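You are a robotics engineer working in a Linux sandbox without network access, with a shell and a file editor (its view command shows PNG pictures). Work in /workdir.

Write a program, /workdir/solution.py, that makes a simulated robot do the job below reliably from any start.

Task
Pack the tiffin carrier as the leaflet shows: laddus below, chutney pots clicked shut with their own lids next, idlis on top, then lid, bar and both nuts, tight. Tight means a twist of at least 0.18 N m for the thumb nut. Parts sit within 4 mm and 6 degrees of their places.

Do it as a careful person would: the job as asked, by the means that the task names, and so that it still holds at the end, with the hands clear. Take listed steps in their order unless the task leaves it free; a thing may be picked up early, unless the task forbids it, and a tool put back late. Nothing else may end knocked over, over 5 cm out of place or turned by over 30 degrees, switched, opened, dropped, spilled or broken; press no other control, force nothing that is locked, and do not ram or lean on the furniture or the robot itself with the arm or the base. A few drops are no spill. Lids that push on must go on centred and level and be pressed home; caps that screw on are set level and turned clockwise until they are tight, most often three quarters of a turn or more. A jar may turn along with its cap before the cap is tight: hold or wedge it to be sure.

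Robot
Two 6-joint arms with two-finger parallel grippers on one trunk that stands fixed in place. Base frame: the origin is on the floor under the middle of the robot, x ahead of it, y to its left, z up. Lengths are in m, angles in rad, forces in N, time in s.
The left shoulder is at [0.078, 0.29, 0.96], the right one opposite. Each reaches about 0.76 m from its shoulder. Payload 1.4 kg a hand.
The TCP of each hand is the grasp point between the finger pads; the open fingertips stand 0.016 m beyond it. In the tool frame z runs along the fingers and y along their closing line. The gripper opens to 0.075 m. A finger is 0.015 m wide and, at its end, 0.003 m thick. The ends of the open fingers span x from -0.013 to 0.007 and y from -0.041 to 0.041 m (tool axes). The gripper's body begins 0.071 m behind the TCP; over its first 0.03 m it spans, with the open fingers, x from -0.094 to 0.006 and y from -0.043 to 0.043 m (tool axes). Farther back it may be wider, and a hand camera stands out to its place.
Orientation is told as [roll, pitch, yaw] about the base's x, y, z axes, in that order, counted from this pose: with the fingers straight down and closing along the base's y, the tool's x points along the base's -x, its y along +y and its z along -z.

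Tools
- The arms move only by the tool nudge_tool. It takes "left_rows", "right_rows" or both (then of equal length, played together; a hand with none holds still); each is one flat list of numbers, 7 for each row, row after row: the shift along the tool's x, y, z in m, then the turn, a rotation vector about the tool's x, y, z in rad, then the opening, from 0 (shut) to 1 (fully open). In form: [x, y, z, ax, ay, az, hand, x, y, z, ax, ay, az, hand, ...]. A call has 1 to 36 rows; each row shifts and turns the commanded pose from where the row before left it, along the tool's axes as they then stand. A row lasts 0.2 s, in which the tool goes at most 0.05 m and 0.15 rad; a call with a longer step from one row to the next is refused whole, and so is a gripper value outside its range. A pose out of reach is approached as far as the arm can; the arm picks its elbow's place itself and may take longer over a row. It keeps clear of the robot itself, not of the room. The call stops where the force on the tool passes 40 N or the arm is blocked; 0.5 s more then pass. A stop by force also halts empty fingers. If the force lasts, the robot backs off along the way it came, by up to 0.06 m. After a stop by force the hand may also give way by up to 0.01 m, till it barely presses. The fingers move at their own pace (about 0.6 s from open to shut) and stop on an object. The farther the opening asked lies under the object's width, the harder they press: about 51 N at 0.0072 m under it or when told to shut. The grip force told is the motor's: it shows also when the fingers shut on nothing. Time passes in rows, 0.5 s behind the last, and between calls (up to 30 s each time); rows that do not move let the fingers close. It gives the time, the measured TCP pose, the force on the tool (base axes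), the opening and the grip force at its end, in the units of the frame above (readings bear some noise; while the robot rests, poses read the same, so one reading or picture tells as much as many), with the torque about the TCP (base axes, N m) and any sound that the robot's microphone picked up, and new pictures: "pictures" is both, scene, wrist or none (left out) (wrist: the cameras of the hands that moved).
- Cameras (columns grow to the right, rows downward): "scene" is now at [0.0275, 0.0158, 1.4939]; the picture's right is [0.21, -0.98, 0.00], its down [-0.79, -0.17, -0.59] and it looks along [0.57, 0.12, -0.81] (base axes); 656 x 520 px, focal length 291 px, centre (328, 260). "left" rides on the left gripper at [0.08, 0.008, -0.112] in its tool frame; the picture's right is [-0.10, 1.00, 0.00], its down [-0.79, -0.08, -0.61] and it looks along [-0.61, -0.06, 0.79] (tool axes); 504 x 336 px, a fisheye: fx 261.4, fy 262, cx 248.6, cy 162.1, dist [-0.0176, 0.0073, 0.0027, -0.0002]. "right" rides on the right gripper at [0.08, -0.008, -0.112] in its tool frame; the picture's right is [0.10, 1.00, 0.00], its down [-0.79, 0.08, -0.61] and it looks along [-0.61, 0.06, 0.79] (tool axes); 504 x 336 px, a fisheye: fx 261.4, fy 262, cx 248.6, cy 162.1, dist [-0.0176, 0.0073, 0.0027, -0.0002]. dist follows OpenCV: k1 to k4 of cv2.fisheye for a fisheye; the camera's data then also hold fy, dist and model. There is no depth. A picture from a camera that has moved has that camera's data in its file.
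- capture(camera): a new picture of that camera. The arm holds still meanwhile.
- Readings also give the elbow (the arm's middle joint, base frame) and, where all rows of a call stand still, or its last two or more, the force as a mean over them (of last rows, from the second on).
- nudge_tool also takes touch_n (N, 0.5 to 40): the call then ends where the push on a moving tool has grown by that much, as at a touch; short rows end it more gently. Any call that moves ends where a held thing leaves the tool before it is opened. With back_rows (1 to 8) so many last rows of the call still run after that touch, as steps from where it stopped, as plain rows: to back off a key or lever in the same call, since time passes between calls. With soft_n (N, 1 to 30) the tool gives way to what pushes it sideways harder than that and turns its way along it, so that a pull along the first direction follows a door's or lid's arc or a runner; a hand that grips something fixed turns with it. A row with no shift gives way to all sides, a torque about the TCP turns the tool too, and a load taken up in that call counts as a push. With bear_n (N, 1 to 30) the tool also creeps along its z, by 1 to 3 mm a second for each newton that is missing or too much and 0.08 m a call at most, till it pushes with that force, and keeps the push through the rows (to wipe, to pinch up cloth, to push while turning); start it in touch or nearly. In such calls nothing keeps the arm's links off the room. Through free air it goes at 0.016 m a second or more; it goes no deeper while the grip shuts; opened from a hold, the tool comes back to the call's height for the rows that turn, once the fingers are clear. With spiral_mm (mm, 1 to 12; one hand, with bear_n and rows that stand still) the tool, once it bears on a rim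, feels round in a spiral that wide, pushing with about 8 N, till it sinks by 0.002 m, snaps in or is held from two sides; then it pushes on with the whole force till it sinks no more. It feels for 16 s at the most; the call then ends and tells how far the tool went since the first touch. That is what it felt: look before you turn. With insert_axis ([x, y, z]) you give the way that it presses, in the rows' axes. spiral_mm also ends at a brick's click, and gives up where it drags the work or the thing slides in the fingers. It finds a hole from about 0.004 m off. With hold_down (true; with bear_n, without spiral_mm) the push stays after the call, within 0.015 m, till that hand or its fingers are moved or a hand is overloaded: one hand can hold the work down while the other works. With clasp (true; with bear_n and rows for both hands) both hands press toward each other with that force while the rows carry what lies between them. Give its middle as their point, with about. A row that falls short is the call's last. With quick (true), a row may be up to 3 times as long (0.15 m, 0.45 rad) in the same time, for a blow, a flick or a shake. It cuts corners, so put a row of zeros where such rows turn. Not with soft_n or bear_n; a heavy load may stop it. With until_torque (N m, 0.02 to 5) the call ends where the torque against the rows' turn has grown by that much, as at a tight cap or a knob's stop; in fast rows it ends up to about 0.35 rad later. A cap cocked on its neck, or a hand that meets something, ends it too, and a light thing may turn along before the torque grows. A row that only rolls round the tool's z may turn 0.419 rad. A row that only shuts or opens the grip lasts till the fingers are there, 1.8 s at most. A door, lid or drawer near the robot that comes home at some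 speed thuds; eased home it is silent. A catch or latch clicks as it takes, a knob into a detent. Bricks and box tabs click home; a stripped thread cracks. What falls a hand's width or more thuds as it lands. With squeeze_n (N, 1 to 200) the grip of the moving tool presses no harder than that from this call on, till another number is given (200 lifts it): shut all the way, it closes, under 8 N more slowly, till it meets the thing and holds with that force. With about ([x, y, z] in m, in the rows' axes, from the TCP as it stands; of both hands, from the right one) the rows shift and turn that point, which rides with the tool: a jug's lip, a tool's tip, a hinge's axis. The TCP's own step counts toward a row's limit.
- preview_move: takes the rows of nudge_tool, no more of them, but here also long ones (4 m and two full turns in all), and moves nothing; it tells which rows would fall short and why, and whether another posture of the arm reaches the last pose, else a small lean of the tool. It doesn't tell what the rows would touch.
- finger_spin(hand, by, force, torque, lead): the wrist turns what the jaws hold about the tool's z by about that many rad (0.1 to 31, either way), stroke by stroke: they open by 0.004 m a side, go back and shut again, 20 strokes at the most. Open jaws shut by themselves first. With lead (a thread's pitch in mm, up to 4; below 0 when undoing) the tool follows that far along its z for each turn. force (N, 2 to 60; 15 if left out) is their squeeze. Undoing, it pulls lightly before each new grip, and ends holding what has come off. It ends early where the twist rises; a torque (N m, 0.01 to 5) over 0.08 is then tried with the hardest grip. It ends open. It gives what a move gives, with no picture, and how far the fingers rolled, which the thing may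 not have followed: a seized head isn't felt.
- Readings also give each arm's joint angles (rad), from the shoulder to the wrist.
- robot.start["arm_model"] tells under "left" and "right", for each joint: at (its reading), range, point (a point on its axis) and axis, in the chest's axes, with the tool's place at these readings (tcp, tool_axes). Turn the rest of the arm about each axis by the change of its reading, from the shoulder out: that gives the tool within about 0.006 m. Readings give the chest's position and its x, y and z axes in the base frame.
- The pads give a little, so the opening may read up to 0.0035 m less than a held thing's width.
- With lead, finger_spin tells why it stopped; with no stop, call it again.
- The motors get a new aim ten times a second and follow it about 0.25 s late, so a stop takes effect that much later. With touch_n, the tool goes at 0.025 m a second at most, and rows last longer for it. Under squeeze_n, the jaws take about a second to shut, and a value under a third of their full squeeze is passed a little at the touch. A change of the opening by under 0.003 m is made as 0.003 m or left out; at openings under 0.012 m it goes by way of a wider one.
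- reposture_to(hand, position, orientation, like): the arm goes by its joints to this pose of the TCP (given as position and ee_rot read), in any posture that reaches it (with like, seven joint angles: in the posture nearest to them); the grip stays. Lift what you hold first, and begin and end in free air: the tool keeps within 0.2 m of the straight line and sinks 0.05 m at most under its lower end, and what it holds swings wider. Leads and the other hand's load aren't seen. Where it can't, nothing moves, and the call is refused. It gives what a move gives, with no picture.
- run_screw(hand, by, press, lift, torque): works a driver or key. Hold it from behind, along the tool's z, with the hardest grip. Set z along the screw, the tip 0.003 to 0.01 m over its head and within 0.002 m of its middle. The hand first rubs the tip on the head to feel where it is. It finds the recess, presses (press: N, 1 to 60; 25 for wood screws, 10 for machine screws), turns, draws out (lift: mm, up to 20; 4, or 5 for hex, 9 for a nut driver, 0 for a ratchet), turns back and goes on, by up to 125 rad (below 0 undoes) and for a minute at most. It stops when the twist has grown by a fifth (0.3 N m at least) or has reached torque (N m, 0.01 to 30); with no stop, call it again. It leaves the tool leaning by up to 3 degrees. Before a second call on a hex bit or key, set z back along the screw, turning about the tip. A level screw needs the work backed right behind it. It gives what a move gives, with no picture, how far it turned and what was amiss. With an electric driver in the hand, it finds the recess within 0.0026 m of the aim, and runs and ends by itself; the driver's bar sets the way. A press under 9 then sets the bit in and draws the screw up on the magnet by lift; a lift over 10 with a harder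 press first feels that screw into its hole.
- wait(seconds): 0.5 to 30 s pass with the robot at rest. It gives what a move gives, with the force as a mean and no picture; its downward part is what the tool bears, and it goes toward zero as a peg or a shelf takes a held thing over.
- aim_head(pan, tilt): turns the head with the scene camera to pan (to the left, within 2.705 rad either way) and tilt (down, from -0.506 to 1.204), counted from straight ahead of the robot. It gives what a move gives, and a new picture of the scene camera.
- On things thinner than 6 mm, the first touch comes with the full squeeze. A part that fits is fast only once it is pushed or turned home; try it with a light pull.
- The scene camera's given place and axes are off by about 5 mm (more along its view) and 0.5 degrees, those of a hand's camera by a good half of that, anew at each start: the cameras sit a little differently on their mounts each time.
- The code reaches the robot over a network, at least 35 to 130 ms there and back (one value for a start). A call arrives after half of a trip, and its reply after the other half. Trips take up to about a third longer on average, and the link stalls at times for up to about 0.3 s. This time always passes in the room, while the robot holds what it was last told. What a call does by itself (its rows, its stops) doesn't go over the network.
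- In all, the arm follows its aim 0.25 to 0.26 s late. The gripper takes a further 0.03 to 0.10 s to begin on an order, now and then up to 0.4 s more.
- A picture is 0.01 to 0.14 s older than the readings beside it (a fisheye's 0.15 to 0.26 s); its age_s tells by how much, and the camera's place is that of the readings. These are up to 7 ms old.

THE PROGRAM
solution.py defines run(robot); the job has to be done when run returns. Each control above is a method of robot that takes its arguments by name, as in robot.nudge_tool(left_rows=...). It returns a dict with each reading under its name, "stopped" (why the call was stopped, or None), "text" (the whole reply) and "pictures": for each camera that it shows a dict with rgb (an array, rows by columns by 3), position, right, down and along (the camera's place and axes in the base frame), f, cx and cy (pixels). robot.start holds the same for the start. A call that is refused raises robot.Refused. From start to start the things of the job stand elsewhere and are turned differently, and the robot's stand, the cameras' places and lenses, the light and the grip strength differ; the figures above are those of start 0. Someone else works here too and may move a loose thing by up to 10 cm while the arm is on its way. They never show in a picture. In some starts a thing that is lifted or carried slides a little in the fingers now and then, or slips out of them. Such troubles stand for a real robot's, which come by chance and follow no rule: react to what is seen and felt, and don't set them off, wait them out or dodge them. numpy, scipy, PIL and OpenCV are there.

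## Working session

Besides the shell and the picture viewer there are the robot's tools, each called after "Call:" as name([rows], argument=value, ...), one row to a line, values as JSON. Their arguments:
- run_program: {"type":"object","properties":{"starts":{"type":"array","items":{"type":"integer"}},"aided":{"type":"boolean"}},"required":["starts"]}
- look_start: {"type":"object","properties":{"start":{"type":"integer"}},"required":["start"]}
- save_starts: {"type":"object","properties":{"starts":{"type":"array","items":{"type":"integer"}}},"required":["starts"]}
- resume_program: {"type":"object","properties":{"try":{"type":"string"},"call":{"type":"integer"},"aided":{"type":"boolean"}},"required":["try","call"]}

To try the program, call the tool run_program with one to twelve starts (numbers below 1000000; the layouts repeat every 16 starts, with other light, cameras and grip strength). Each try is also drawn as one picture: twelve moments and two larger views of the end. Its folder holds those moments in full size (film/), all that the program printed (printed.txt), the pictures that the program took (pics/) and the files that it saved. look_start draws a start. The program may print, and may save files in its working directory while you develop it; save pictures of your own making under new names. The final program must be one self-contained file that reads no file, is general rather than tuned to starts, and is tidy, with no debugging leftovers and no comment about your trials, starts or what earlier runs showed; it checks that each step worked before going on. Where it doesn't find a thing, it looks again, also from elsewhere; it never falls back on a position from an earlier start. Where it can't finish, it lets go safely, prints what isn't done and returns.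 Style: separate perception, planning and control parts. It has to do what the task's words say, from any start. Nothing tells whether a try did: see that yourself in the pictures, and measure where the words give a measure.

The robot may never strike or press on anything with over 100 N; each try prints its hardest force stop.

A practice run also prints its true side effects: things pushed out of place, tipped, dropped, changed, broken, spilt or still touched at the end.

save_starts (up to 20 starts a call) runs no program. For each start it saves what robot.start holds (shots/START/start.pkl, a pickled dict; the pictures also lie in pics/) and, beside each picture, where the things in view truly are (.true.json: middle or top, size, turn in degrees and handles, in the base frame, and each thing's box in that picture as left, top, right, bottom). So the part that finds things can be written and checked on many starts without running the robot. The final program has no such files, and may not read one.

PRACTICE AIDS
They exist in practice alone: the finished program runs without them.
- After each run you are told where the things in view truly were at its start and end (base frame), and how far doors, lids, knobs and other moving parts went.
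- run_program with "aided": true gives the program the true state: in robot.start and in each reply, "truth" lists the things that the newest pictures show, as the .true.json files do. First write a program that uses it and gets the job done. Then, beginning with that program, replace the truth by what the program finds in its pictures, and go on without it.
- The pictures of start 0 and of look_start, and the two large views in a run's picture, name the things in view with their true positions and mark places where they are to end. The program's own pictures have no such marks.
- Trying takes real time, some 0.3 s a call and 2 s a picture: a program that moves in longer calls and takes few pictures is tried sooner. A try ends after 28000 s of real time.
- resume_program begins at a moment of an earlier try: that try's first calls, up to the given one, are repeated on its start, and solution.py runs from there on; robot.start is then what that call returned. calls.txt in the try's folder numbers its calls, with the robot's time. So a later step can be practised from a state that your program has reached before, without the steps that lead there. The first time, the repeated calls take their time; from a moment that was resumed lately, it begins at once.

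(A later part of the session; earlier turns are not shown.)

View /workdir/dev/mont0.png

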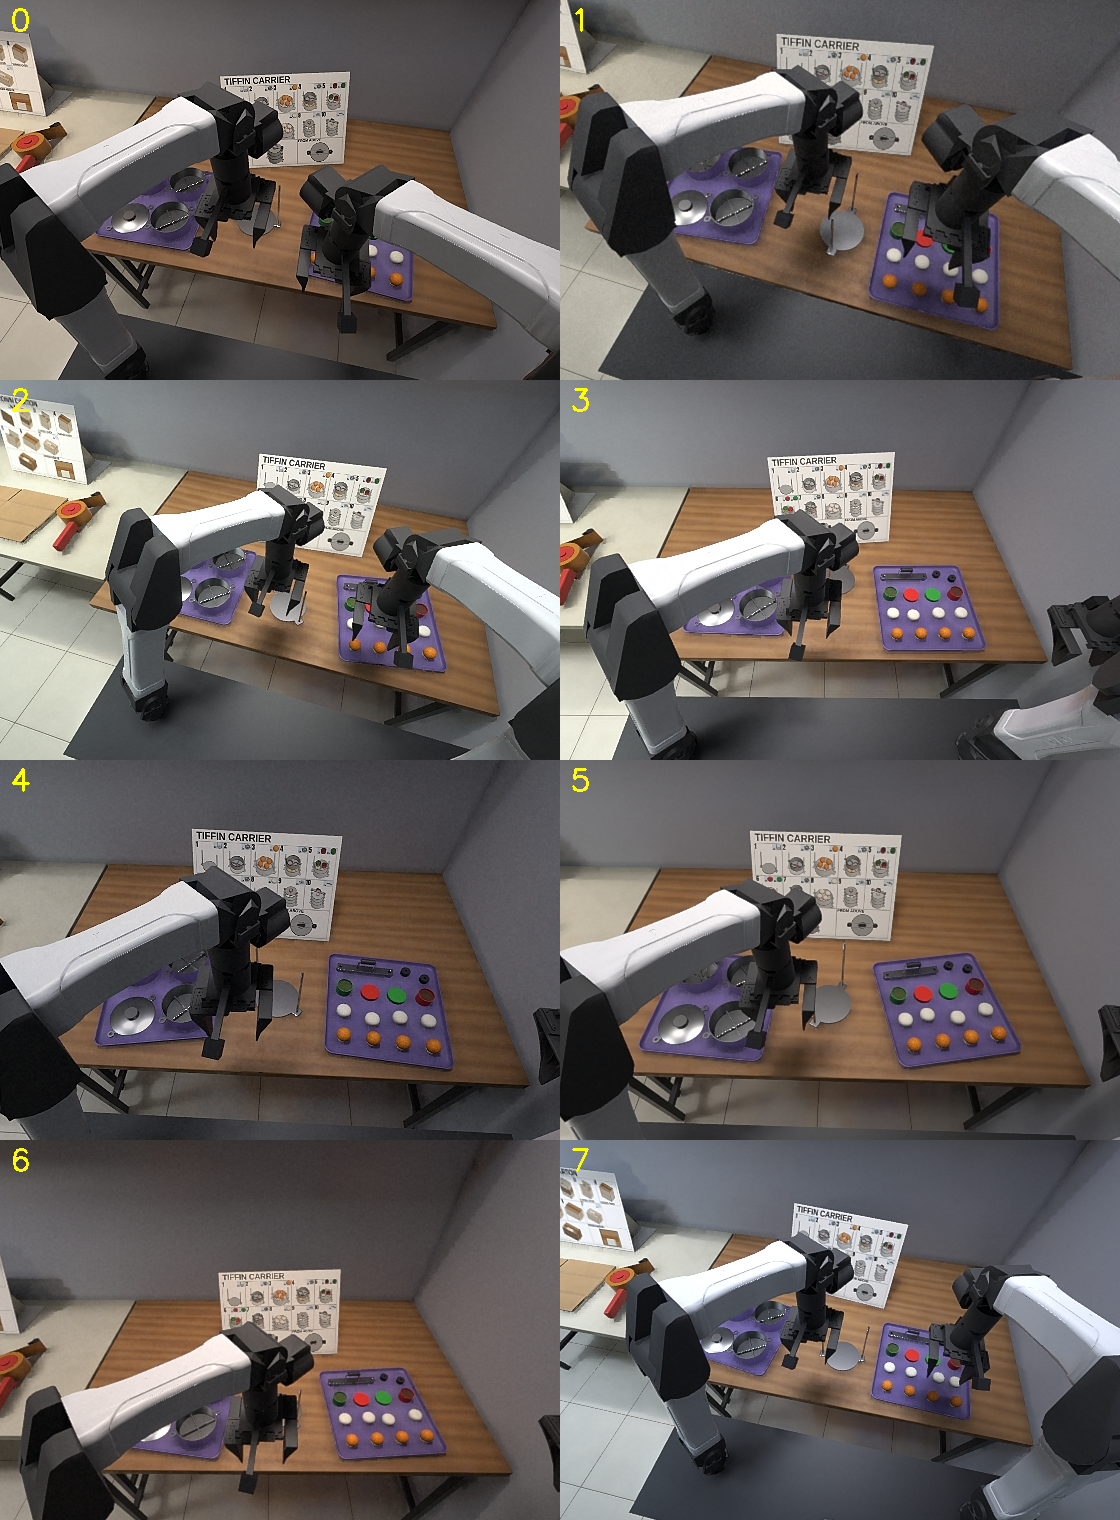

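View /workdir/dev/mont1.png

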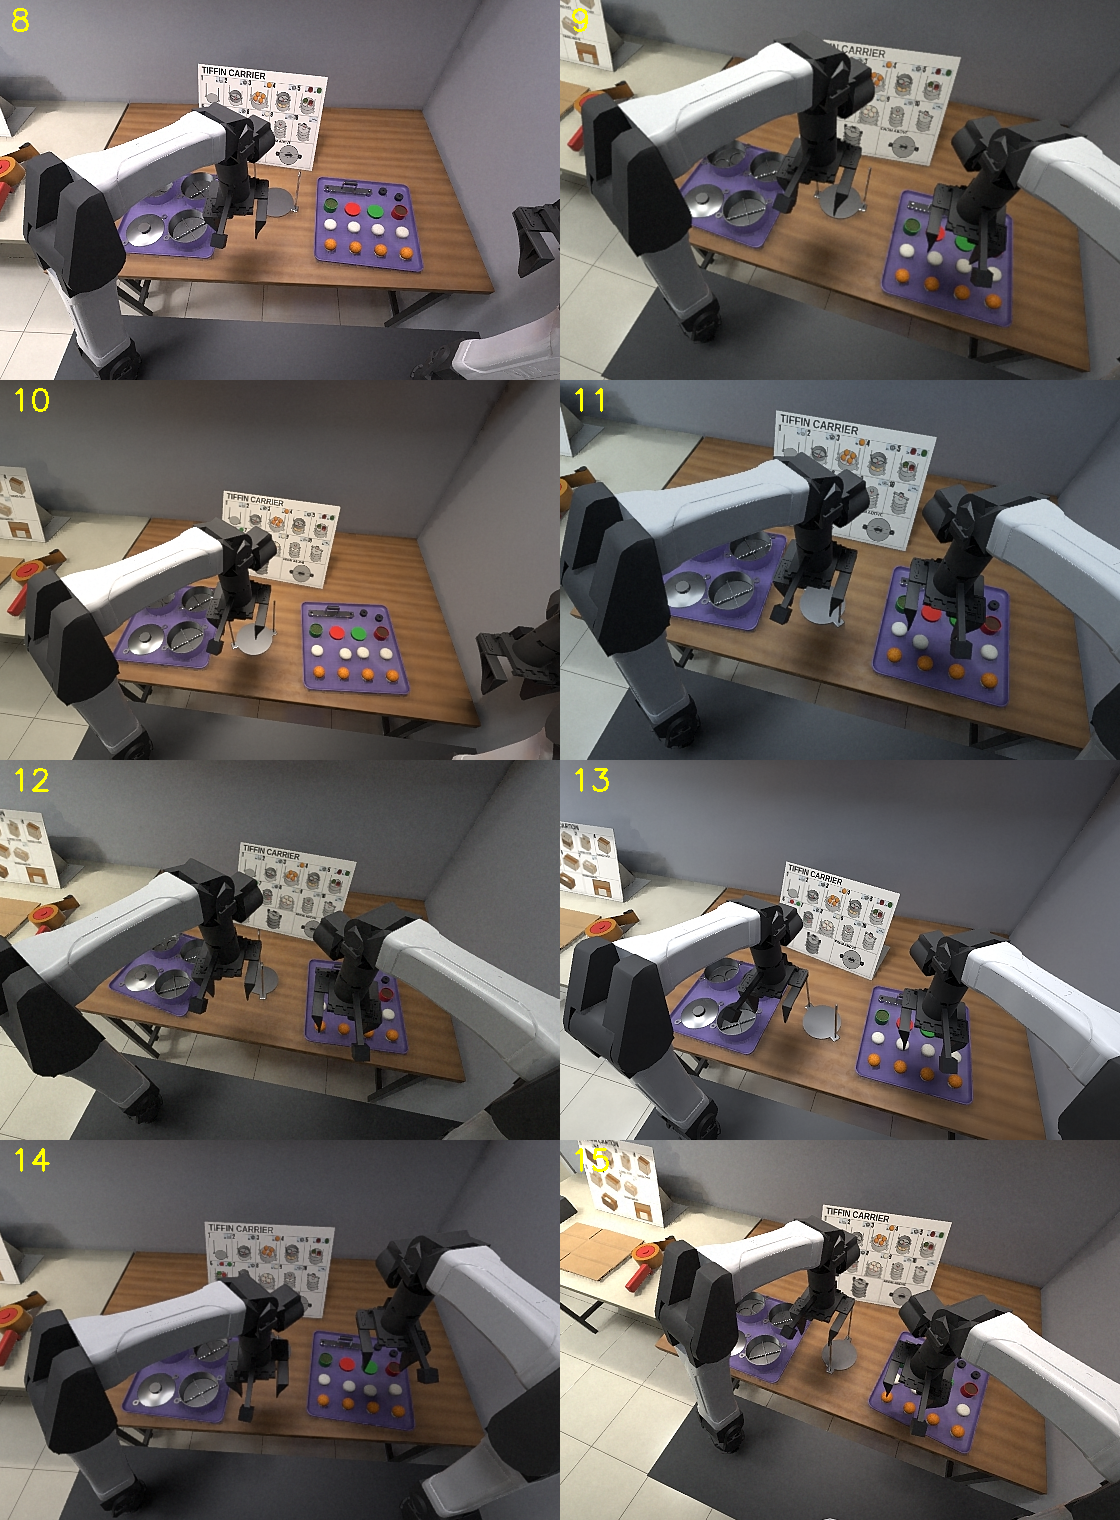

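```bash
cd /workdir && cat > dev/base0.py <<'EOF'
import numpy as np, pickle, time, os, sys
from scipy.spatial.transform import Rotation as Rot
R0 = np.diag([-1.0, 1.0, -1.0])
def rpy2R(rpy): return Rot.from_euler('xyz', rpy).as_matrix() @ R0
def R2rpy(R): return Rot.from_matrix(R @ R0.T).as_euler('xyz')
LOG = []
class Ctl:
    def __init__(s, robot):
        s.r = robot; s.last = robot.start
        s.cmd = {h: s.pose(h) for h in ('left', 'right')}
        s.grip = {'left': 1.0, 'right': 1.0}
        LOG.append(('start', None, robot.start))
    def pose(s, h):
        return np.array(s.last[h + '_position'], float), rpy2R(s.last[h + '_ee_rot'])
    def call(s, name, **kw):
        rep = getattr(s.r, name)(**kw)
        if 'left_position' in rep: s.last = rep
        LOG.append((name, kw, rep))
        return rep
    def rows(s, h, p1, R1, g, step=0.04, astep=0.13, n=None):
        p0, Ra = s.cmd[h]
        rv = Rot.from_matrix(Ra.T @ R1).as_rotvec()
        if n is None: n = max(1, int(np.ceil(max(np.linalg.norm(p1 - p0) / step, np.linalg.norm(rv) / astep))))
        out = []; R = Ra
        for i in range(n):
            out += list(R.T @ (p1 - p0) / n) + list(rv / n) + [g]
            R = R @ Rot.from_rotvec(rv / n).as_matrix()
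        return [float(v) for v in out]
    def go(s, h, p, rpy, g=None, pictures='none', **kw):
        p = np.array(p, float); R = rpy2R(rpy) if np.ndim(rpy) == 1 else rpy
        if g is None: g = s.grip[h]
        s.grip[h] = g
        rk = {k: kw.pop(k) for k in ('step', 'astep', 'n') if k in kw}
        rows = s.rows(h, p, R, g, **rk)
        rep = s.call('nudge_tool', **{h + '_rows': rows}, **({'pictures': pictures} if pictures != 'none' else {}), **kw)
        s.cmd[h] = (p, R)
        pm, Rm = s.pose(h)
        print(h, 'go', np.round(p, 4), 'err mm', np.round((pm - p) * 1000, 1), 'deg', np.round(np.degrees(Rot.from_matrix(Rm @ R.T).as_rotvec()), 2), 'F', rep[h + '_ft_force'], 'w', rep[h+'_grip_width'], 'q', rep[h + '_joint angles'], rep['stopped'], 't', rep['clock'])
        return rep
def dump():
    pickle.dump(LOG, open('log.pkl', 'wb'))
EOF
cat > dev/ex1.py <<'EOF'

def run(robot):
    print(os.getcwd(), os.path.exists('/workdir/dev'))
    c = Ctl(robot)
    print([m for m in dir(robot) if not m.startswith('_')])
    print(robot.start.get('truth'))
    r = c.go('right', [0.25, -0.45, 1.0], [0, 0, 0])
    print(r['text'])
    r = c.go('left', [0.2, 0.5, 1.05], [0, 0, 0.6])
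    r = c.call('aim_head', pan=0.15, tilt=0.95)
    print(r['text'])
    # leaflet
    c.go('left', [0.45, 0.12, 1.05], [0, -0.5, 0])
    r = c.go('left', [0.58, 0.10, 0.98], [0, -0.6, 0], pictures='wrist')
    print(r['text'])
    c.go('left', [0.60, 0.13, 0.92], [0, -0.7, 0], pictures='both')
    c.go('left', [0.60, 0.04, 0.92], [0, -0.7, 0], pictures='wrist')
    c.go('left', [0.55, 0.12, 1.0], [0, -0.2, 0])
    c.go('left', [0.384, 0.082, 0.98], [0, 0, 0], pictures='wrist')
    c.go('left', [0.384, 0.082, 0.98], [0, 0, 1.2], pictures='wrist')
    c.go('left', [0.40, 0.38, 0.98], [0, 0, 0])
    for p in ([0.347, 0.379], [0.481, 0.54], [0.33, 0.522]):
        c.go('left', [p[0] + 0.03, p[1], 0.86], [0, 0, 0], pictures='wrist')
    c.go('left', [0.3, 0.5, 1.0], [0, 0, 0])
    for p in ([0.33, -0.17], [0.44, -0.1], [0.44, -0.25], [0.52, -0.12], [0.52, -0.25]):
        c.go('right', [p[0], p[1], 0.84], [0, 0, 0], pictures='wrist')
    r = c.call('capture', camera='right')
    print(r['text'], r.keys())
    dump()
EOF
cat dev/base0.py dev/ex1.py > solution.py
```

```text
(no output)
```

Call:
run_program(starts=[1], aided=true)

```text
start 1: the program ran to its end; ended at 35 s after 21 calls; force stops 2, the hardest at 40 N; side effects: ti frame is still touched; picture: runs/003_start1/film.png
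truly, at the start (base frame, m): tiffin frame middle [0.384, 0.082, 0.831], turned -9.0 degrees; divided tin middle [0.347, 0.379, 0.768], turned -43.0 degrees; pot tin middle [0.481, 0.54, 0.768], turned -33.0 degrees; divided tin middle [0.498, 0.397, 0.768], turned -41.0 degrees; tiffin lid middle [0.33, 0.522, 0.753], turned -35.0 degrees; laddu middle [0.273, -0.068, 0.763], turned -89.0 degrees; idli middle [0.346, -0.067, 0.755], turned -89.0 degrees; laddu middle [0.275, -0.14, 0.763], turned -89.0 degrees; idli middle [0.348, -0.139, 0.755], turned -89.0 degrees; laddu middle [0.276, -0.212, 0.763], turned -89.0 degrees; idli middle [0.349, -0.211, 0.755], turned -89.0 degrees; laddu middle [0.277, -0.284, 0.763], turned -89.0 degrees; idli middle [0.35, -0.283, 0.755], turned -89.0 degrees; chutney pot middle [0.419, -0.065, 0.757], turned -89.0 degrees; chutney pot middle [0.423, -0.281, 0.757], turned -89.0 degrees; carrying bar middle [0.493, -0.122, 0.772], turned -89.0 degrees
truly, at the end (base frame, m): tiffin frame middle [0.389, 0.28, 0.831], turned -29.0 degrees; divided tin middle [0.26, 0.413, 0.768], turned -44.0 degrees; pot tin middle [0.425, 0.567, 0.768], turned -37.0 degrees; divided tin middle [0.375, 0.426, 0.768], turned -44.0 degrees; tiffin lid middle [0.273, 0.558, 0.753], turned -38.0 degrees; laddu middle [0.273, -0.068, 0.763], turned -89.0 degrees; idli middle [0.346, -0.067, 0.755], turned -89.0 degrees; laddu middle [0.275, -0.14, 0.763], turned -89.0 degrees; idli middle [0.348, -0.139, 0.755], turned -89.0 degrees; laddu middle [0.276, -0.212, 0.763], turned -89.0 degrees; idli middle [0.349, -0.211, 0.755], turned -89.0 degrees; laddu middle [0.277, -0.284, 0.763], turned -89.0 degrees; idli middle [0.35, -0.283, 0.755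], turned -89.0 degrees; chutney pot middle [0.411, -0.076, 0.757], turned -96.0 degrees; chutney pot middle [0.423, -0.281, 0.757], turned -89.0 degrees; carrying bar middle [0.493, -0.122, 0.772], turned -89.0 degrees
7, 0.0, 0.312, 0.951, 1.904, 0.438] None t 13.0
left go [0.55 0.12 1.  ] err mm [  20.3 -172.8  -79.1] deg [ -2.98 -30.04  -5.9 ] F [1.2, 0.1, 1.4] w 0.075 q [0.667, 1.206, 0.0, 0.288, 0.993, 1.913, 0.447] None t 13.7
left go [0.384 0.082 0.98 ] err mm [  40.2 -144.3 -183.5] deg [  1.45 -26.7   -6.88] F [7.4, -9.4, -1.2] w 0.075 q [0.841, 0.927, 0.0, 1.222, 0.668, 1.909, 0.663] None t 15.3
left go [0.384 0.082 0.98 ] err mm [  39.  -148.9 -184.6] deg [  1.51 -27.04  -6.88] F [7.6, -9.5, -2.4] w 0.075 q [0.82, 0.777, 0.0, 1.555, 0.471, 1.908, 1.84] None t 18.1
left go [0.4  0.38 0.98] err mm [  66.7 -159.8 -167.3] deg [ -1.02 -26.97  -2.26] F [7.1, -2.5, -2.3] w 0.075 q [0.204, 0.475, 0.0, 1.962, 0.237, 1.637, 0.15] None t 20.7
left go [0.377 0.379 0.86 ] err mm [  96.4 -162.6 -104.5] deg [ -1.51 -24.95  -5.11] F [-0.1, -0.3, 3.5] w 0.0748 q [0.204, 0.656, 0.0, 1.936, 0.115, 1.613, 0.105] stopped in row 4 (left hand): the force on the tool passed its limit at 40 N (the readings are from after the stop); the commanded pose is now the measured one t 22.1
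left go [0.511 0.54  0.86 ] err mm [ 106.9 -174.   -34.4] deg [ -0.49 -28.31  -3.8 ] F [-14.9, -2.6, 1.4] w 0.075 q [-0.129, 0.984, 0.0, 1.019, 0.651, 1.485, -0.176] None t 23.9
left go [0.36  0.522 0.86 ] err mm [ 138.7 -163.3  -96.4] deg [ -0.6  -29.93  -5.57] F [9.3, -0.9, 1.3] w 0.075 q [-0.152, 0.654, 0.0, 1.923, 0.052, 1.461, -0.223] None t 25.3
left go [0.3 0.5 1. ] err mm [  68.1 -148.7 -153.1] deg [ -0.87 -26.81  -4.56] F [6.4, -0.4, -1.4] w 0.075 q [-0.194, 0.063, 0.0, 2.346, 0.279, 1.452, -0.248] None t 26.7
right go [ 0.33 -0.17  0.84] err mm [-11.8  10.7   3.2] deg [-0.49  2.98 -0.9 ] F [-6.2, -3.9, 0.1] w 0.075 q [0.426, 0.407, 0.0, 1.908, 0.878, 1.557, 0.443] None t 29.0
right go [ 0.44 -0.1   0.84] err mm [ 9.3 12.5  1.6] deg [ 1.47 -0.89 -1.99] F [-9.8, -6.1, -0.8] w 0.075 q [0.447, 0.901, 0.0, 1.077, 1.138, 1.555, 0.482] None t 30.4
right go [ 0.44 -0.25  0.84] err mm [-13.8  14.9 -14.6] deg [-0.46  4.6  -4.21] F [11.5, 1.2, -1.7] w 0.075 q [0.147, 0.747, 0.0, 1.44, 1.037, 1.562, 0.22] None t 31.8
right go [ 0.52 -0.12  0.84] err mm [-7.8 -7.6 -2.8] deg [ 0.91 -0.3  -1.32] F [-4.4, -2.2, 1.0] w 0.075 q [0.328, 1.306, 0.0, 0.311, 1.513, 1.559, 0.353] None t 33.2
right go [ 0.52 -0.25  0.84] err mm [-25.6  -7.3 -16.5] deg [ 0.    3.38 -4.01] F [9.0, 0.8, -0.4] w 0.075 q [0.08, 1.018, 0.0, 0.944, 1.239, 1.564, 0.15] None t 34.6
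taken dict_keys(['stopped', 'text', 'taken', 'truth', 'pictures'])
```

```bash
cd /workdir && ls -R runs/003_start1 | head -60; cut -c1-420 runs/003_start1/printed.txt | head -80; cat runs/003_start1/calls.txt | cut -c1-200
```

```text
runs/003_start1:
calls.txt
film
film.png
log.pkl
pics
printed.txt
solution.py

runs/003_start1/film:
00_0s.png
01_5s.png
02_5s.png
03_6s.png
04_12s.png
05_18s.png
06_18s.png
07_24s.png
08_29s.png
09_35s.png
10_35s.png
11_35s.png

runs/003_start1/pics:
000_left.json
000_left.png
000_right.json
000_right.png
000_scene.json
000_scene.png
004_scene.json
004_scene.png
006_left.json
006_left.png
007_left.json
007_left.png
007_scene.json
007_scene.png
008_left.json
008_left.png
010_left.json
010_left.png
011_left.json
011_left.png
014_left.json
014_left.png
015_left.json
015_left.png
017_left.json
017_left.png
019_right.json
019_right.png
021_right.json
021_right.png
022_right.json
022_right.png
023_right.json
023_right.png
024_right.json
024_right.png
/workdir/runs/003_start1 True
['Refused', 'start']
[{'name': 'tiffin frame', 'centre': [0.384, 0.082, 0.831], 'size': [0.158, 0.12, 0.181], 'yaw': -9.0, 'tilt': 0, 'foot_top_z': [0.74, 0.921]}, {'name': 'divided tin', 'centre': [0.347, 0.379, 0.768], 'size': [0.155, 0.117, 0.048], 'yaw': -43.0, 'tilt': 0, 'foot_top_z': [0.744, 0.792]}, {'name': 'pot tin', 'centre': [0.481, 0.54, 0.768], 'size': [0.155, 0.117, 0.048], 'yaw': -33.0, 'tilt': 0, 'foot_top_z': [0.744, 0.7
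right go [ 0.25 -0.45  1.  ] err mm [-10.   21.    0.1] deg [ 0.5   2.17 -2.01] F [-0.8, -0.8, -0.2] w 0.075 q [-0.522, -0.014, 0.0, 1.766, 1.426, 1.58, -0.487] stopped in row 9 (right hand): the force on the tool passed its limit at 40 N (the readings are from after the stop); the commanded pose is now the measured one t 2.7
clock: 2.7
left_position: [0.3054, 0.1375, 0.9639]
left_ee_rot: [-0.009, -0.014, -0.014]
left_ft_force: [-0.3, 0.1, -0.4]
left_torque: [-0.01, -0.01, 0.01]
left_grip_width: 0.075
left_grasp_force: 0.0
left_joint angles: [0.511, 0.215, 0.0, 1.648, 1.262, 1.569, 0.499]
left_elbow: [0.126, 0.2629, 1.2181]
right_position: [0.24, -0.429, 1.0001]
right_ee_rot: [0.008, 0.038, -0.035]
right_ft_force: [-0.8, -0.8, -0.2]
right_torque: [0.03, 0.0, 0.06]
right_grip_width: 0.075
right_grasp_force: 0.0
right_joint angles: [-0.522, -0.014, 0.0, 1.766, 1.426, 1.58, -0.487]
right_elbow: [0.0741, -0.308, 1.2239]
right joints allow a turn about the tool's z of: [2.618, -1.571]
the right forearm leant on something, up to 15 N
chest position: [-0.0, -0.0001, 0.9601]
chest axes: [[1.0, 0.0, 0.0], [0.0, 1.0, -0.0001], [0.0, 0.0001, 1.0]]
head pan, tilt: [0.283, 1.086]
stops so far: 1, the hardest at 40 N
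stopped in row 9 (right hand): the force on the tool passed its limit at 40 N (the readings are from after the stop); the commanded pose is now the measured one
left go [0.2  0.5  1.05] err mm [ 16.  -52.8 -18. ] deg [ 1.41 -0.4  -3.94] F [-4.0, -4.7, -6.2] w 0.075 q [-0.71, -0.058, 0.0, 1.67, 1.506, 1.583, -0.178] None t 5.1
clock: 6.2
left_position: [0.2152, 0.4471, 1.0323]
left_ee_rot: [0.016, -0.016, 0.522]
left_ft_force: [-4.0, -4.2, -6.6]
left_torque: [0.19, -0.03, 0.08]
left_grip_width: 0.075
left_grasp_force: 0.0
left_joint angles: [-0.71, -0.058, 0.0, 1.67, 1.51, 1.583, -0.187]
left_elbow: [0.064, 0.3028, 1.2239]
right_position: [0.24, -0.4286, 1.0002]
right_ee_rot: [0.009, 0.038, -0.04]
right_ft_force: [0.1, 0.6, 0.1]
right_torque: [0.05, 0.02, 0.11]
right_grip_width: 0.075
right_grasp_force: 0.0
right_joint angles: [-0.52, -0.014, 0.0, 1.766, 1.426, 1.581, -0.48]
right_elbow: [0.0741, -0.308, 1.2239]
chest position: [-0.0, -0.0001, 0.9601]
chest axes: [[1.0, 0.0, 0.0], [0.0, 1.0, 0.0], [0.0, 0.0, 1.0]]
head pan, tilt: [0.15, 0.951]
stops so far: 1, the hardest at 40 N
left go [0.45 0.12 1.05] err mm [-28.4 -73.1 -15. ] deg [-0.19  1.27 -5.81] F [-6.3, 6.9, -5.8] w 0.075 q [0.654, 0.461, 0.0, 1.052, 1.21, 1.81, 0.501] None t 9.2
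left go [0.58 0.1  0.98] err mm [-24.3 -94.6   5.1] deg [-2.77 -2.44 -5.14] F [-5.3, 2.5, 0.4] w 0.075 q [0.578, 1.042, 0.0, 0.311, 1.19, 1.822, 0.424] None t 10.7
clock: 10.7
left_position: [0.5557, 0.0054, 0.9851]
left_ee_rot: [-0.058, -0.644, -0.056]
left_ft_force: [-5.3, 2.5, 0.4]
left_torque: [-0.18, -0.11, 0.07]
left_grip_width: 0.075
left_grasp_force: 0.2
left_joint angles: [0.578, 1.042, 0.0, 0.311, 1.19, 1.822, 0.424]
left_elbow: [0.268, 0.165, 1.0929]
left hand out of reach, approached as far as the arm can: row 4 (row 4: the arm can't take that pose from this posture; short by 0.005 m and 0.0 rad)
right_position: [0.2399, -0.4286, 1.0002]
right_ee_rot: [0.009, 0.038, -0.042]
right_ft_force: [-0.4, -0.6, -0.1]
right_torque: [0.02, 0.0, 0.05]
right_grip_width: 0.075
right_grasp_force: 0.1
right_joint angles: [-0.52, -0.014, 0.0, 1.766, 1.426, 1.581, -0.48]
right_elbow: [0.0741, -0.308, 1.2239]
left joints allow a turn about the tool's z of: [0.0, -0.175]
chest position: [-0.0, -0.0001, 0.9601]
chest axes: [[1.0, 0.0, 0.0], [0.0, 1.0, 0.0], [0.0, 0.0, 1.0]]
head pan, tilt: [0.15, 0.951]
stops so far: 1, the hardest at 40 N
left go [0.6  0.13 0.92] err mm [-42.2 -84.1 -47.7] deg [ 2.02  6.84 -4.83] F [11.9, -8.0, -1.2] w 0.075 q [0.522, 0.88, 0.0, 1.047, 0.689, 1.827, 0.356] None t 11.8
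left go [0.6  0.04 0.92] err mm [-25.5 -97.    1.7] deg [-2.26 -2.48 -6.99] F [-3.8, 3.4, 0.1] w 0.075 q [0.665, 1.197, 0.0, 0.312, 0.951, 1.904, 0.438] None t 13.0
left go [0.55 0.12 1.  ] err mm [  20.3 -172.8  -79.1] deg [ -2.98 -30.04  -5.9 ] F [1.2, 0.1, 1.4] w 0.075 q [0.667, 1.206, 0.0, 0.288, 0.993, 1.913, 0.447] None t 13.7
left go [0.384 0.082 0.98 ] err mm [  40.2 -144.3 -183.5] deg [  1.45 -26.7   -6.88] F [7.4, -9.4, -1.2] w 0.075 q [0.841, 0.927, 0.0, 1.222, 0.668, 1.909, 0.663] None t 15.3
left go [0.384 0.082 0.98 ] err mm [  39.  -148.9 -184.6] deg [  1.51 -27.04  -6.88] F [7.6, -9.5, -2.4] w 0.075 q [0.82, 0.777, 0.0, 1.555, 0.471, 1.908, 1.84] None t 18.1
1 2.7 s nudge_tool
2 5.1 s nudge_tool
3 6.2 s aim_head
4 9.2 s nudge_tool
5 10.7 s nudge_tool
6 11.8 s nudge_tool
7 13.0 s nudge_tool
8 13.7 s nudge_tool
9 15.3 s nudge_tool
10 18.1 s nudge_tool
11 20.7 s nudge_tool
12 22.1 s nudge_tool
13 23.9 s nudge_tool
14 25.3 s nudge_tool
15 26.7 s nudge_tool
16 29.0 s nudge_tool
17 30.4 s nudge_tool
18 31.8 s nudge_tool
19 33.2 s nudge_tool
20 34.6 s nudge_tool
21 34.6 s capture
```

View /workdir/runs/003_start1/film.png

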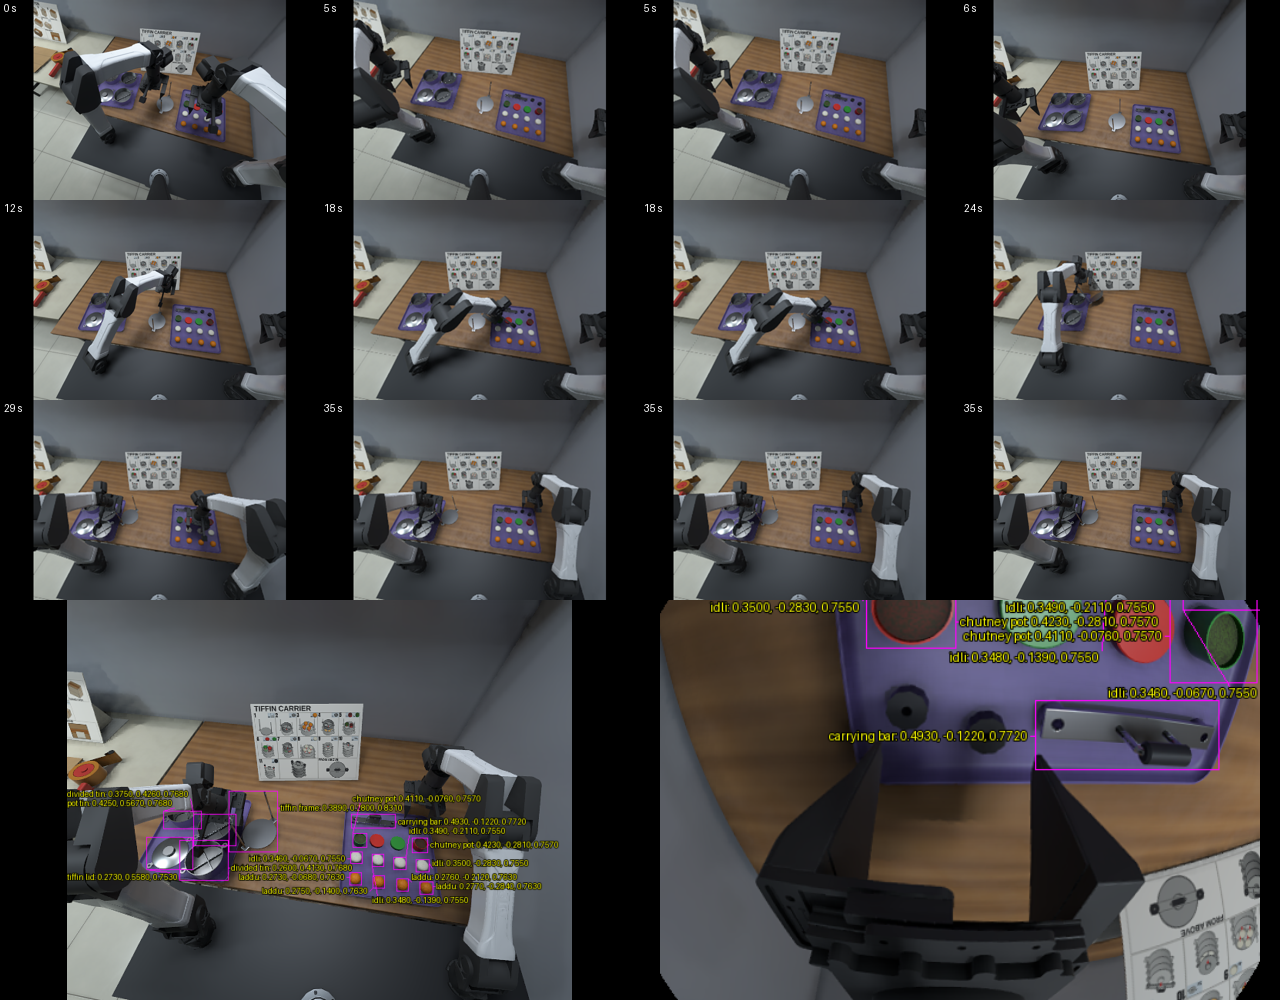

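```bash
cd /workdir && python3 -c "
import pickle
L=pickle.load(open('runs/003_start1/log.pkl','rb'))
std=('clock','left_pos','left_ee','left_ft','left_tor','left_gr','left_joint a','left_elb','right_pos','right_ee','right_ft','right_tor','right_gr','right_joint a','right_elb','chest','head pan','stops so')
for i,(n,kw,r) in enumerate(L):
    print(i,n,[l for l in r['text'].split('\n') if not l.startswith(std)], [k for k in r if not k.startswith(std)])
print(L[2][1])
"
```

```text
0 start [] ['stopped', 'text', 'truth', 'pictures', 'arm_model']
1 nudge_tool ["right joints allow a turn about the tool's z of: [2.618, -1.571]", 'the right forearm leant on something, up to 15 N', 'stopped in row 9 (right hand): the force on the tool passed its limit at 40 N (the readings are from after the stop); the commanded pose is now the measured one'] ['stopped', 'text', "right joints allow a turn about the tool's z of", 'the right forearm leant on something, up to 15 N', 'stopped in row 9 (right hand)', 'truth', 'pictures']
2 nudge_tool ['left hand out of reach, approached as far as the arm can: row 9 (row 9: joint 4 at its end (1 is at the shoulder); short by 0.02 m and 0.035 rad)', "left joints allow a turn about the tool's z of: [0.873, -1.396]"] ['stopped', 'text', 'left hand out of reach, approached as far as the arm can', "left joints allow a turn about the tool's z of", 'truth', 'pictures']
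3 aim_head [] ['stopped', 'text', 'truth', 'pictures']
4 nudge_tool ["left joints allow a turn about the tool's z of: [2.618, -1.571]"] ['stopped', 'text', "left joints allow a turn about the tool's z of", 'truth', 'pictures']
5 nudge_tool ["left hand out of reach, approached as far as the arm can: row 4 (row 4: the arm can't take that pose from this posture; short by 0.005 m and 0.0 rad)", "left joints allow a turn about the tool's z of: [0.0, -0.175]"] ['stopped', 'text', 'left hand out of reach, approached as far as the arm can', "left joints allow a turn about the tool's z of", 'truth', 'pictures']
6 nudge_tool ["left joints allow a turn about the tool's z of: [2.443, -1.745]"] ['stopped', 'text', "left joints allow a turn about the tool's z of", 'truth', 'pictures']
7 nudge_tool ["left joints allow a turn about the tool's z of: [0.0, -1.571]"] ['stopped', 'text', "left joints allow a turn about the tool's z of", 'truth', 'pictures']
8 nudge_tool ['left hand out of reach, approached as far as the arm can: row 1 (row 1: the arm is stretched; short by 0.029 m and 0.122 rad)', "left joints allow a turn about the tool's z of: [0.0, -1.571]"] ['stopped', 'text', 'left hand out of reach, approached as far as the arm can', "left joints allow a turn about the tool's z of", 'truth', 'pictures']
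9 nudge_tool ["left joints allow a turn about the tool's z of: [2.793, -1.396]"] ['stopped', 'text', "left joints allow a turn about the tool's z of", 'truth', 'pictures']
10 nudge_tool ["left joints allow a turn about the tool's z of: [4.014, -0.175]"] ['stopped', 'text', "left joints allow a turn about the tool's z of", 'truth', 'pictures']
11 nudge_tool ["left joints allow a turn about the tool's z of: [2.269, -1.92]"] ['stopped', 'text', "left joints allow a turn about the tool's z of", 'truth', 'pictures']
12 nudge_tool ["left joints allow a turn about the tool's z of: [2.269, -1.92]", 'stopped in row 4 (left hand): the force on the tool passed its limit at 40 N (the readings are from after the stop); the commanded pose is now the measured one'] ['stopped', 'text', "left joints allow a turn about the tool's z of", 'stopped in row 4 (left hand)', 'truth', 'pictures']
13 nudge_tool ["left joints allow a turn about the tool's z of: [1.92, -2.269]"] ['stopped', 'text', "left joints allow a turn about the tool's z of", 'truth', 'pictures']
14 nudge_tool ["left joints allow a turn about the tool's z of: [1.745, -2.269]"] ['stopped', 'text', "left joints allow a turn about the tool's z of", 'truth', 'pictures']
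15 nudge_tool ["left joints allow a turn about the tool's z of: [1.745, -2.443]"] ['stopped', 'text', "left joints allow a turn about the tool's z of", 'truth', 'pictures']
16 nudge_tool ["right joints allow a turn about the tool's z of: [1.571, -2.618]"] ['stopped', 'text', "right joints allow a turn about the tool's z of", 'truth', 'pictures']
17 nudge_tool ["right joints allow a turn about the tool's z of: [1.571, -2.618]"] ['stopped', 'text', "right joints allow a turn about the tool's z of", 'truth', 'pictures']
18 nudge_tool ["right joints allow a turn about the tool's z of: [1.92, -2.269]"] ['stopped', 'text', "right joints allow a turn about the tool's z of", 'truth', 'pictures']
19 nudge_tool ['right hand out of reach, approached as far as the arm can: row 4 (row 4: joint 4 at its end (1 is at the shoulder); short by 0.024 m and 0.0 rad)', "right joints allow a turn about the tool's z of: [1.571, -0.175]"] ['stopped', 'text', 'right hand out of reach, approached as far as the arm can', "right joints allow a turn about the tool's z of", 'truth', 'pictures']
20 nudge_tool ["right joints allow a turn about the tool's z of: [1.92, -2.269]"] ['stopped', 'text', "right joints allow a turn about the tool's z of", 'truth', 'pictures']
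21 capture ['taken'] ['stopped', 'text', 'taken', 'truth', 'pictures']
{'left_rows': [0.01091455391828938, 0.035998701289127646, -0.009088009587413163, -0.0013013327349934213, 0.001079436818924554, -0.061404864645235015, 1.0, 0.008694287098375098, 0.03661272238037294, -0.009030162332359629, -0.0013013327349934213, 0.001079436818924554, -0.061404864645235015, 1.0, 0.006440465379028745, 0.03708926066797668, -0.008974020771338229, -0.0013013327349934213, 0.001079436818924554, -0.061404864645235015, 1.0, 0.004161590693357613, 0.037426518540082755, -0.008919796683209838, -0.0013013327349934213, 0.001079436818924554, -0.061404864645235015, 1.0, 0.0018662594800112893, 0.03762322378254753, -0.00886769461368724, -0.0013013327349934213, 0.001079436818924554, -0.061404864645235015, 1.0, -0.0004368697445590633, 0.03767863437802381, -0.008817911103741726, -0.0013013327349934213, 0.001079436818924554, -0.061404864645235015, 1.0, -0.0027391090480131655, 0.03759254130502059, -0.00877063394820541, -0.0013013327349934213, 0.001079436818924554, -0.061404864645235015, 1.0, -0.005031773854997548, 0.03736526932638022, -0.008726041487365999, -0.0013013327349934213, 0.001079436818924554, -0.061404864645235015, 1.0, -0.007306215707358181, 0.0369976757641983, -0.008684301934226278, -0.0013013327349934213, 0.001079436818924554, -0.061404864645235015, 1.0, -0.009553854888110707, 0.0364911472658079, -0.008645572739966023, -0.0013013327349934213, 0.001079436818924554, -0.061404864645235015, 1.0]}
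```

```bash
cd /workdir && python3 -c "
import cv2, numpy as np
a=[cv2.resize(cv2.rotate(cv2.imread(f'runs/003_start1/pics/{n}_left.png'),cv2.ROTATE_180),None,fx=2,fy=2,interpolation=cv2.INTER_CUBIC) for n in ('006','007')]
cv2.imwrite('dev/v.png',np.vstack(a))
"
```

```text
(no output)
```

View /workdir/dev/v.png

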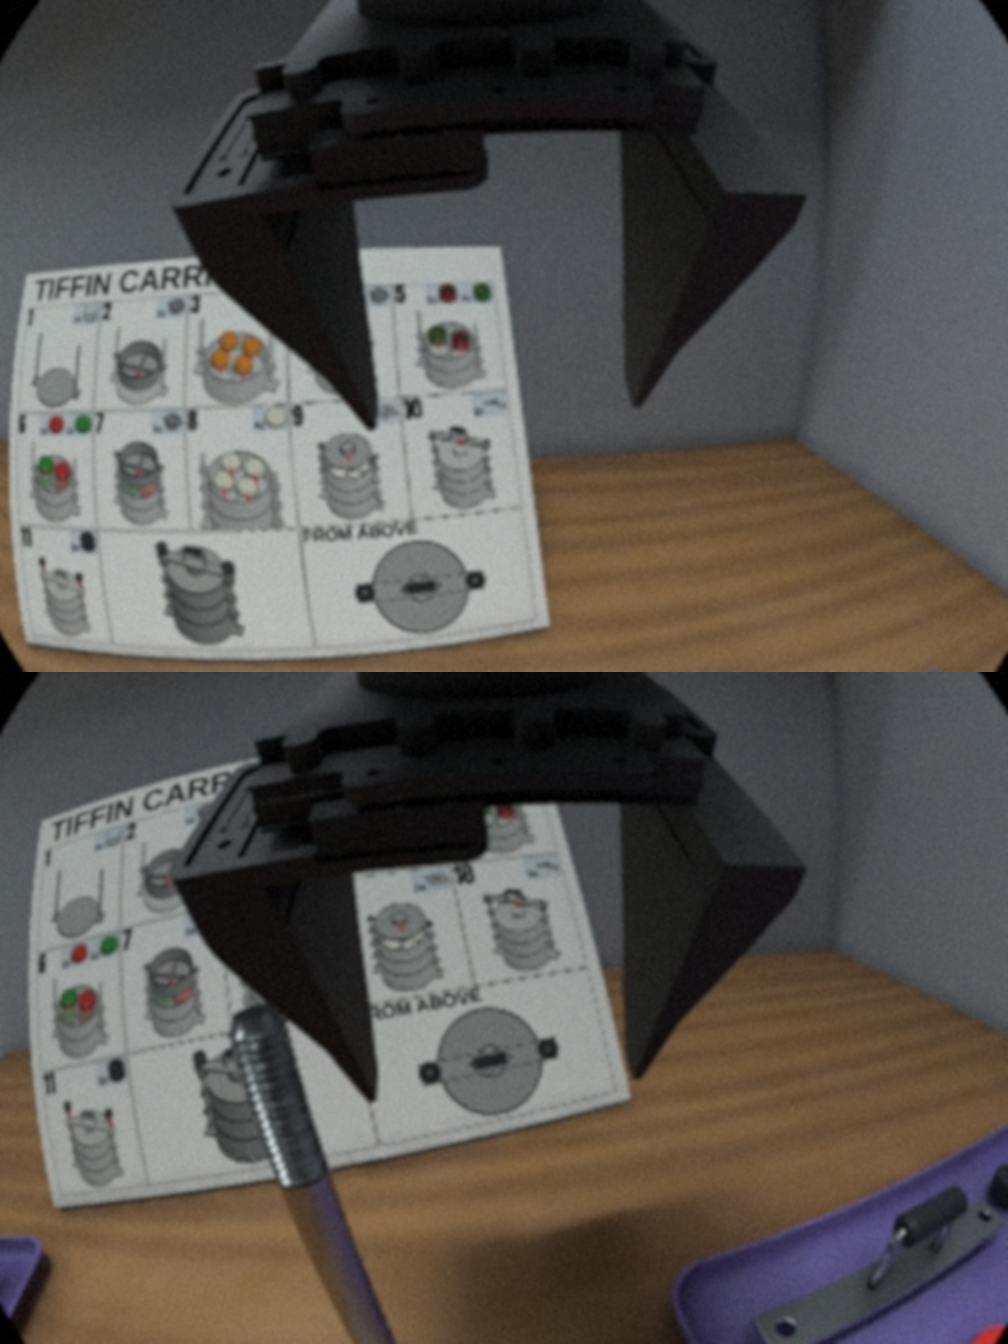

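```bash
cd /workdir && cat > dev/kin0.py <<'EOF'
import numpy as np, pickle
from scipy.spatial.transform import Rotation as Rot
R0 = np.diag([-1.0, 1.0, -1.0])
def rpy2R(rpy): return Rot.from_euler('xyz', rpy).as_matrix() @ R0
def rot(axis, a):
    x,y,z=axis; K=np.array([[0,-z,y],[z,0,-x],[-y,x,0]])
    return np.eye(3)+np.sin(a)*K+(1-np.cos(a))*K@K
class Kin:
    def __init__(s, start, h):
        m=start['arm_model'][h]; idx=[0,1,3,4,5,6]
        C=np.array(start['chest axes']).T; c=np.array(start['chest position'])
        s.at=np.array(m['at'])[idx]; s.rng=np.array(m['range'])[idx]
        s.pt=np.array(m['point'])[idx]@C.T+c; ax=np.array(m['axis'])[idx]@C.T; s.ax=ax/np.linalg.norm(ax,axis=1)[:,None]
        s.tcp=C@np.array(m['tcp'])+c; U,_,V=np.linalg.svd(C@np.array(m['tool_axes']).T); s.R=U@V
    def chain(s,q):
        R=np.eye(3); t=np.zeros(3); P=[];A=[]
        for i in range(6):
            P.append(R@s.pt[i]+t); A.append(R@s.ax[i])
            Ri=rot(s.ax[i],q[i]-s.at[i]); t=t+R@(s.pt[i]-Ri@s.pt[i]); R=R@Ri
        return R@s.tcp+t,R@s.R,np.array(P),np.array(A)
    def fk(s,q): return s.chain(q)[:2]
    def ik(s,p,R,q0):
        q=np.array(q0,float)
        for it in range(60):
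            pp,RR,P,A=s.chain(q)
            e=np.r_[p-pp,0.2*Rot.from_matrix(R@RR.T).as_rotvec()]
            if np.linalg.norm(e)<1e-6: break
            J=np.vstack([np.cross(A,pp-P).T,0.2*A.T])
            dq=np.linalg.solve(J.T@J+1e-5*np.eye(6),J.T@e); dq*=min(1,0.4/np.abs(dq).max())
            q=np.clip(q+dq,s.rng[:,0],s.rng[:,1])
        return q,np.linalg.norm(e)
EOF
python3 -c "
import sys; sys.path.insert(0,'dev')
from kin0 import *
np.set_printoptions(precision=4,suppress=True,linewidth=150)
L=pickle.load(open('runs/003_start1/log.pkl','rb'))
st=L[0][2]
for h in ('left','right'):
    k=Kin(st,h)
    p,R,P,A=k.chain(np.array([0,0,np.pi/2,np.pi/2,np.pi/2,0])); print(h,p,'\n',R,'\n',P,'\n',A)
    for n,kw,r in L[1:-1:2]:
        q=np.array(r[h+'_joint angles'])[[0,1,3,4,5,6]]
        p,R=k.fk(q); print(((p-r[h+'_position'])*1000).round(1), np.degrees(Rot.from_matrix(R@rpy2R(r[h+'_ee_rot']).T).as_rotvec()).round(2),end=' | ')
    print()
k=Kin(st,'left')
for yaw in (0,0.8,1.57,2.0):
  print('yaw',yaw)
  for z in (0.76,0.8,0.85,0.9,0.93,0.95,0.98,1.0,1.05):
    ok=[]
    q=k.at
    for r in np.arange(0.1,0.8,0.01):
        q1,e=k.ik(np.array([0.06+r,0.3,z]),rpy2R([0,0,yaw]),[0,0.5,1.5,1.1,1.57,yaw])
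        if e<1e-4: ok.append(r)
    print(z,(round(min(ok),2),round(max(ok),2)) if ok else None,end='; ')
  print()
"
```

```text
left [0.2809 0.3    1.0438] 
 [[-1.     -0.0004  0.0001]
 [-0.0004  1.      0.0001]
 [-0.0001  0.0001 -1.    ]] 
 [[0.0599 0.2999 0.9192]
 [0.0798 0.2999 0.9601]
 [0.0799 0.2999 1.2242]
 [0.3249 0.3    1.2841]
 [0.3644 0.3001 1.2101]
 [0.3249 0.3    1.1749]] 
 [[ 0.      0.     -1.    ]
 [-0.0005  1.      0.    ]
 [-0.0005  1.      0.    ]
 [-0.0005  1.      0.    ]
 [ 1.      0.0005  0.    ]
 [-0.0001 -0.0001  1.    ]]
[0.2 0.3 0.1] [-0.03  0.01  0.14] | [-0.1 -0.3  0.2] [ 0.02 -0.06  0.08] | [-0.1 -0.1 -0.9] [0.12 0.15 0.01] | [0.2 0.3 0.4] [-0.03 -0.03  0.06] | [-0.2 -0.  -0. ] [-0.    0.11  0.04] | [0.2 0.2 0.2] [-0.05 -0.05  0.13] | [-0.1 -0.1 -0.1] [-0.02 -0.03 -0.01] | [-0.3  0.1 -0.1] [0.05 0.   0.02] | [-0.2 -0.1  0.4] [-0.02 -0.08 -0.01] | [0.3 0.2 0.4] [-0.04 -0.15 -0.07] | 
right [ 0.2811 -0.3     1.0438] 
 [[-1.     -0.0004 -0.0002]
 [-0.0004  1.      0.0001]
 [ 0.0002  0.0001 -1.    ]] 
 [[ 0.0601 -0.3001  0.9192]
 [ 0.0801 -0.3     0.9601]
 [ 0.0801 -0.3     1.2241]
 [ 0.3251 -0.3     1.2841]
 [ 0.3646 -0.3     1.2101]
 [ 0.3251 -0.3     1.1748]] 
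 [[ 0.      0.      1.    ]
 [-0.0004  1.      0.    ]
 [-0.0004  1.     -0.    ]
 [-0.0004  1.     -0.    ]
 [-1.     -0.0004  0.0002]
 [-0.0002  0.0001 -1.    ]]
[ 0.2 -0.1  0.3] [ 0.06 -0.08  0.04] | [ 0.4 -0.   0.2] [-0.06 -0.05  0.05] | [ 0.5 -0.   0.2] [-0.06 -0.05  0.16] | [ 0.5 -0.1  0.2] [-0.06 -0.05  0.16] | [0.1 0.1 0.3] [-0.01  0.05  0.16] | [0.1 0.2 0.3] [-0.01  0.05  0.05] | [ 0.1 -0.1  0.3] [0.04 0.02 0.04] | [ 0.1 -0.1  0.3] [0.04 0.02 0.04] | [ 0.1 -0.3 -0.5] [-0.01 -0.01  0.03] | [ 0.3 -0.2 -0. ] [-0.05 -0.09 -0.09] | 
yaw 0
0.76 (np.float64(0.1), np.float64(0.49)); 0.8 (np.float64(0.1), np.float64(0.48)); 0.85 (np.float64(0.1), np.float64(0.47)); 0.9 (np.float64(0.1), np.float64(0.45)); 0.93 (np.float64(0.1), np.float64(0.43)); 0.95 (np.float64(0.1), np.float64(0.41)); 0.98 (np.float64(0.1), np.float64(0.38)); 1.0 (np.float64(0.1), np.float64(0.35)); 1.05 None; 
yaw 0.8
0.76 (np.float64(0.1), np.float64(0.5)); 0.8 (np.float64(0.1), np.float64(0.49)); 0.85 (np.float64(0.1), np.float64(0.48)); 0.9 (np.float64(0.1), np.float64(0.46)); 0.93 (np.float64(0.1), np.float64(0.44)); 0.95 (np.float64(0.1), np.float64(0.42)); 0.98 (np.float64(0.1), np.float64(0.39)); 1.0 (np.float64(0.11), np.float64(0.36)); 1.05 None; 
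yaw 1.57
0.76 (np.float64(0.1), np.float64(0.53)); 0.8 (np.float64(0.1), np.float64(0.52)); 0.85 (np.float64(0.1), np.float64(0.51)); 0.9 (np.float64(0.1), np.float64(0.49)); 0.93 (np.float64(0.1), np.float64(0.47)); 0.95 (np.float64(0.1), np.float64(0.45)); 0.98 (np.float64(0.1), np.float64(0.42)); 1.0 (np.float64(0.13), np.float64(0.39)); 1.05 None; 
yaw 2.0
0.76 (np.float64(0.11), np.float64(0.55)); 0.8 (np.float64(0.1), np.float64(0.54)); 0.85 (np.float64(0.1), np.float64(0.53)); 0.9 (np.float64(0.1), np.float64(0.51)); 0.93 (np.float64(0.1), np.float64(0.49)); 0.95 (np.float64(0.1), np.float64(0.47)); 0.98 (np.float64(0.12), np.float64(0.44)); 1.0 (np.float64(0.15), np.float64(0.41)); 1.05 None; 
```

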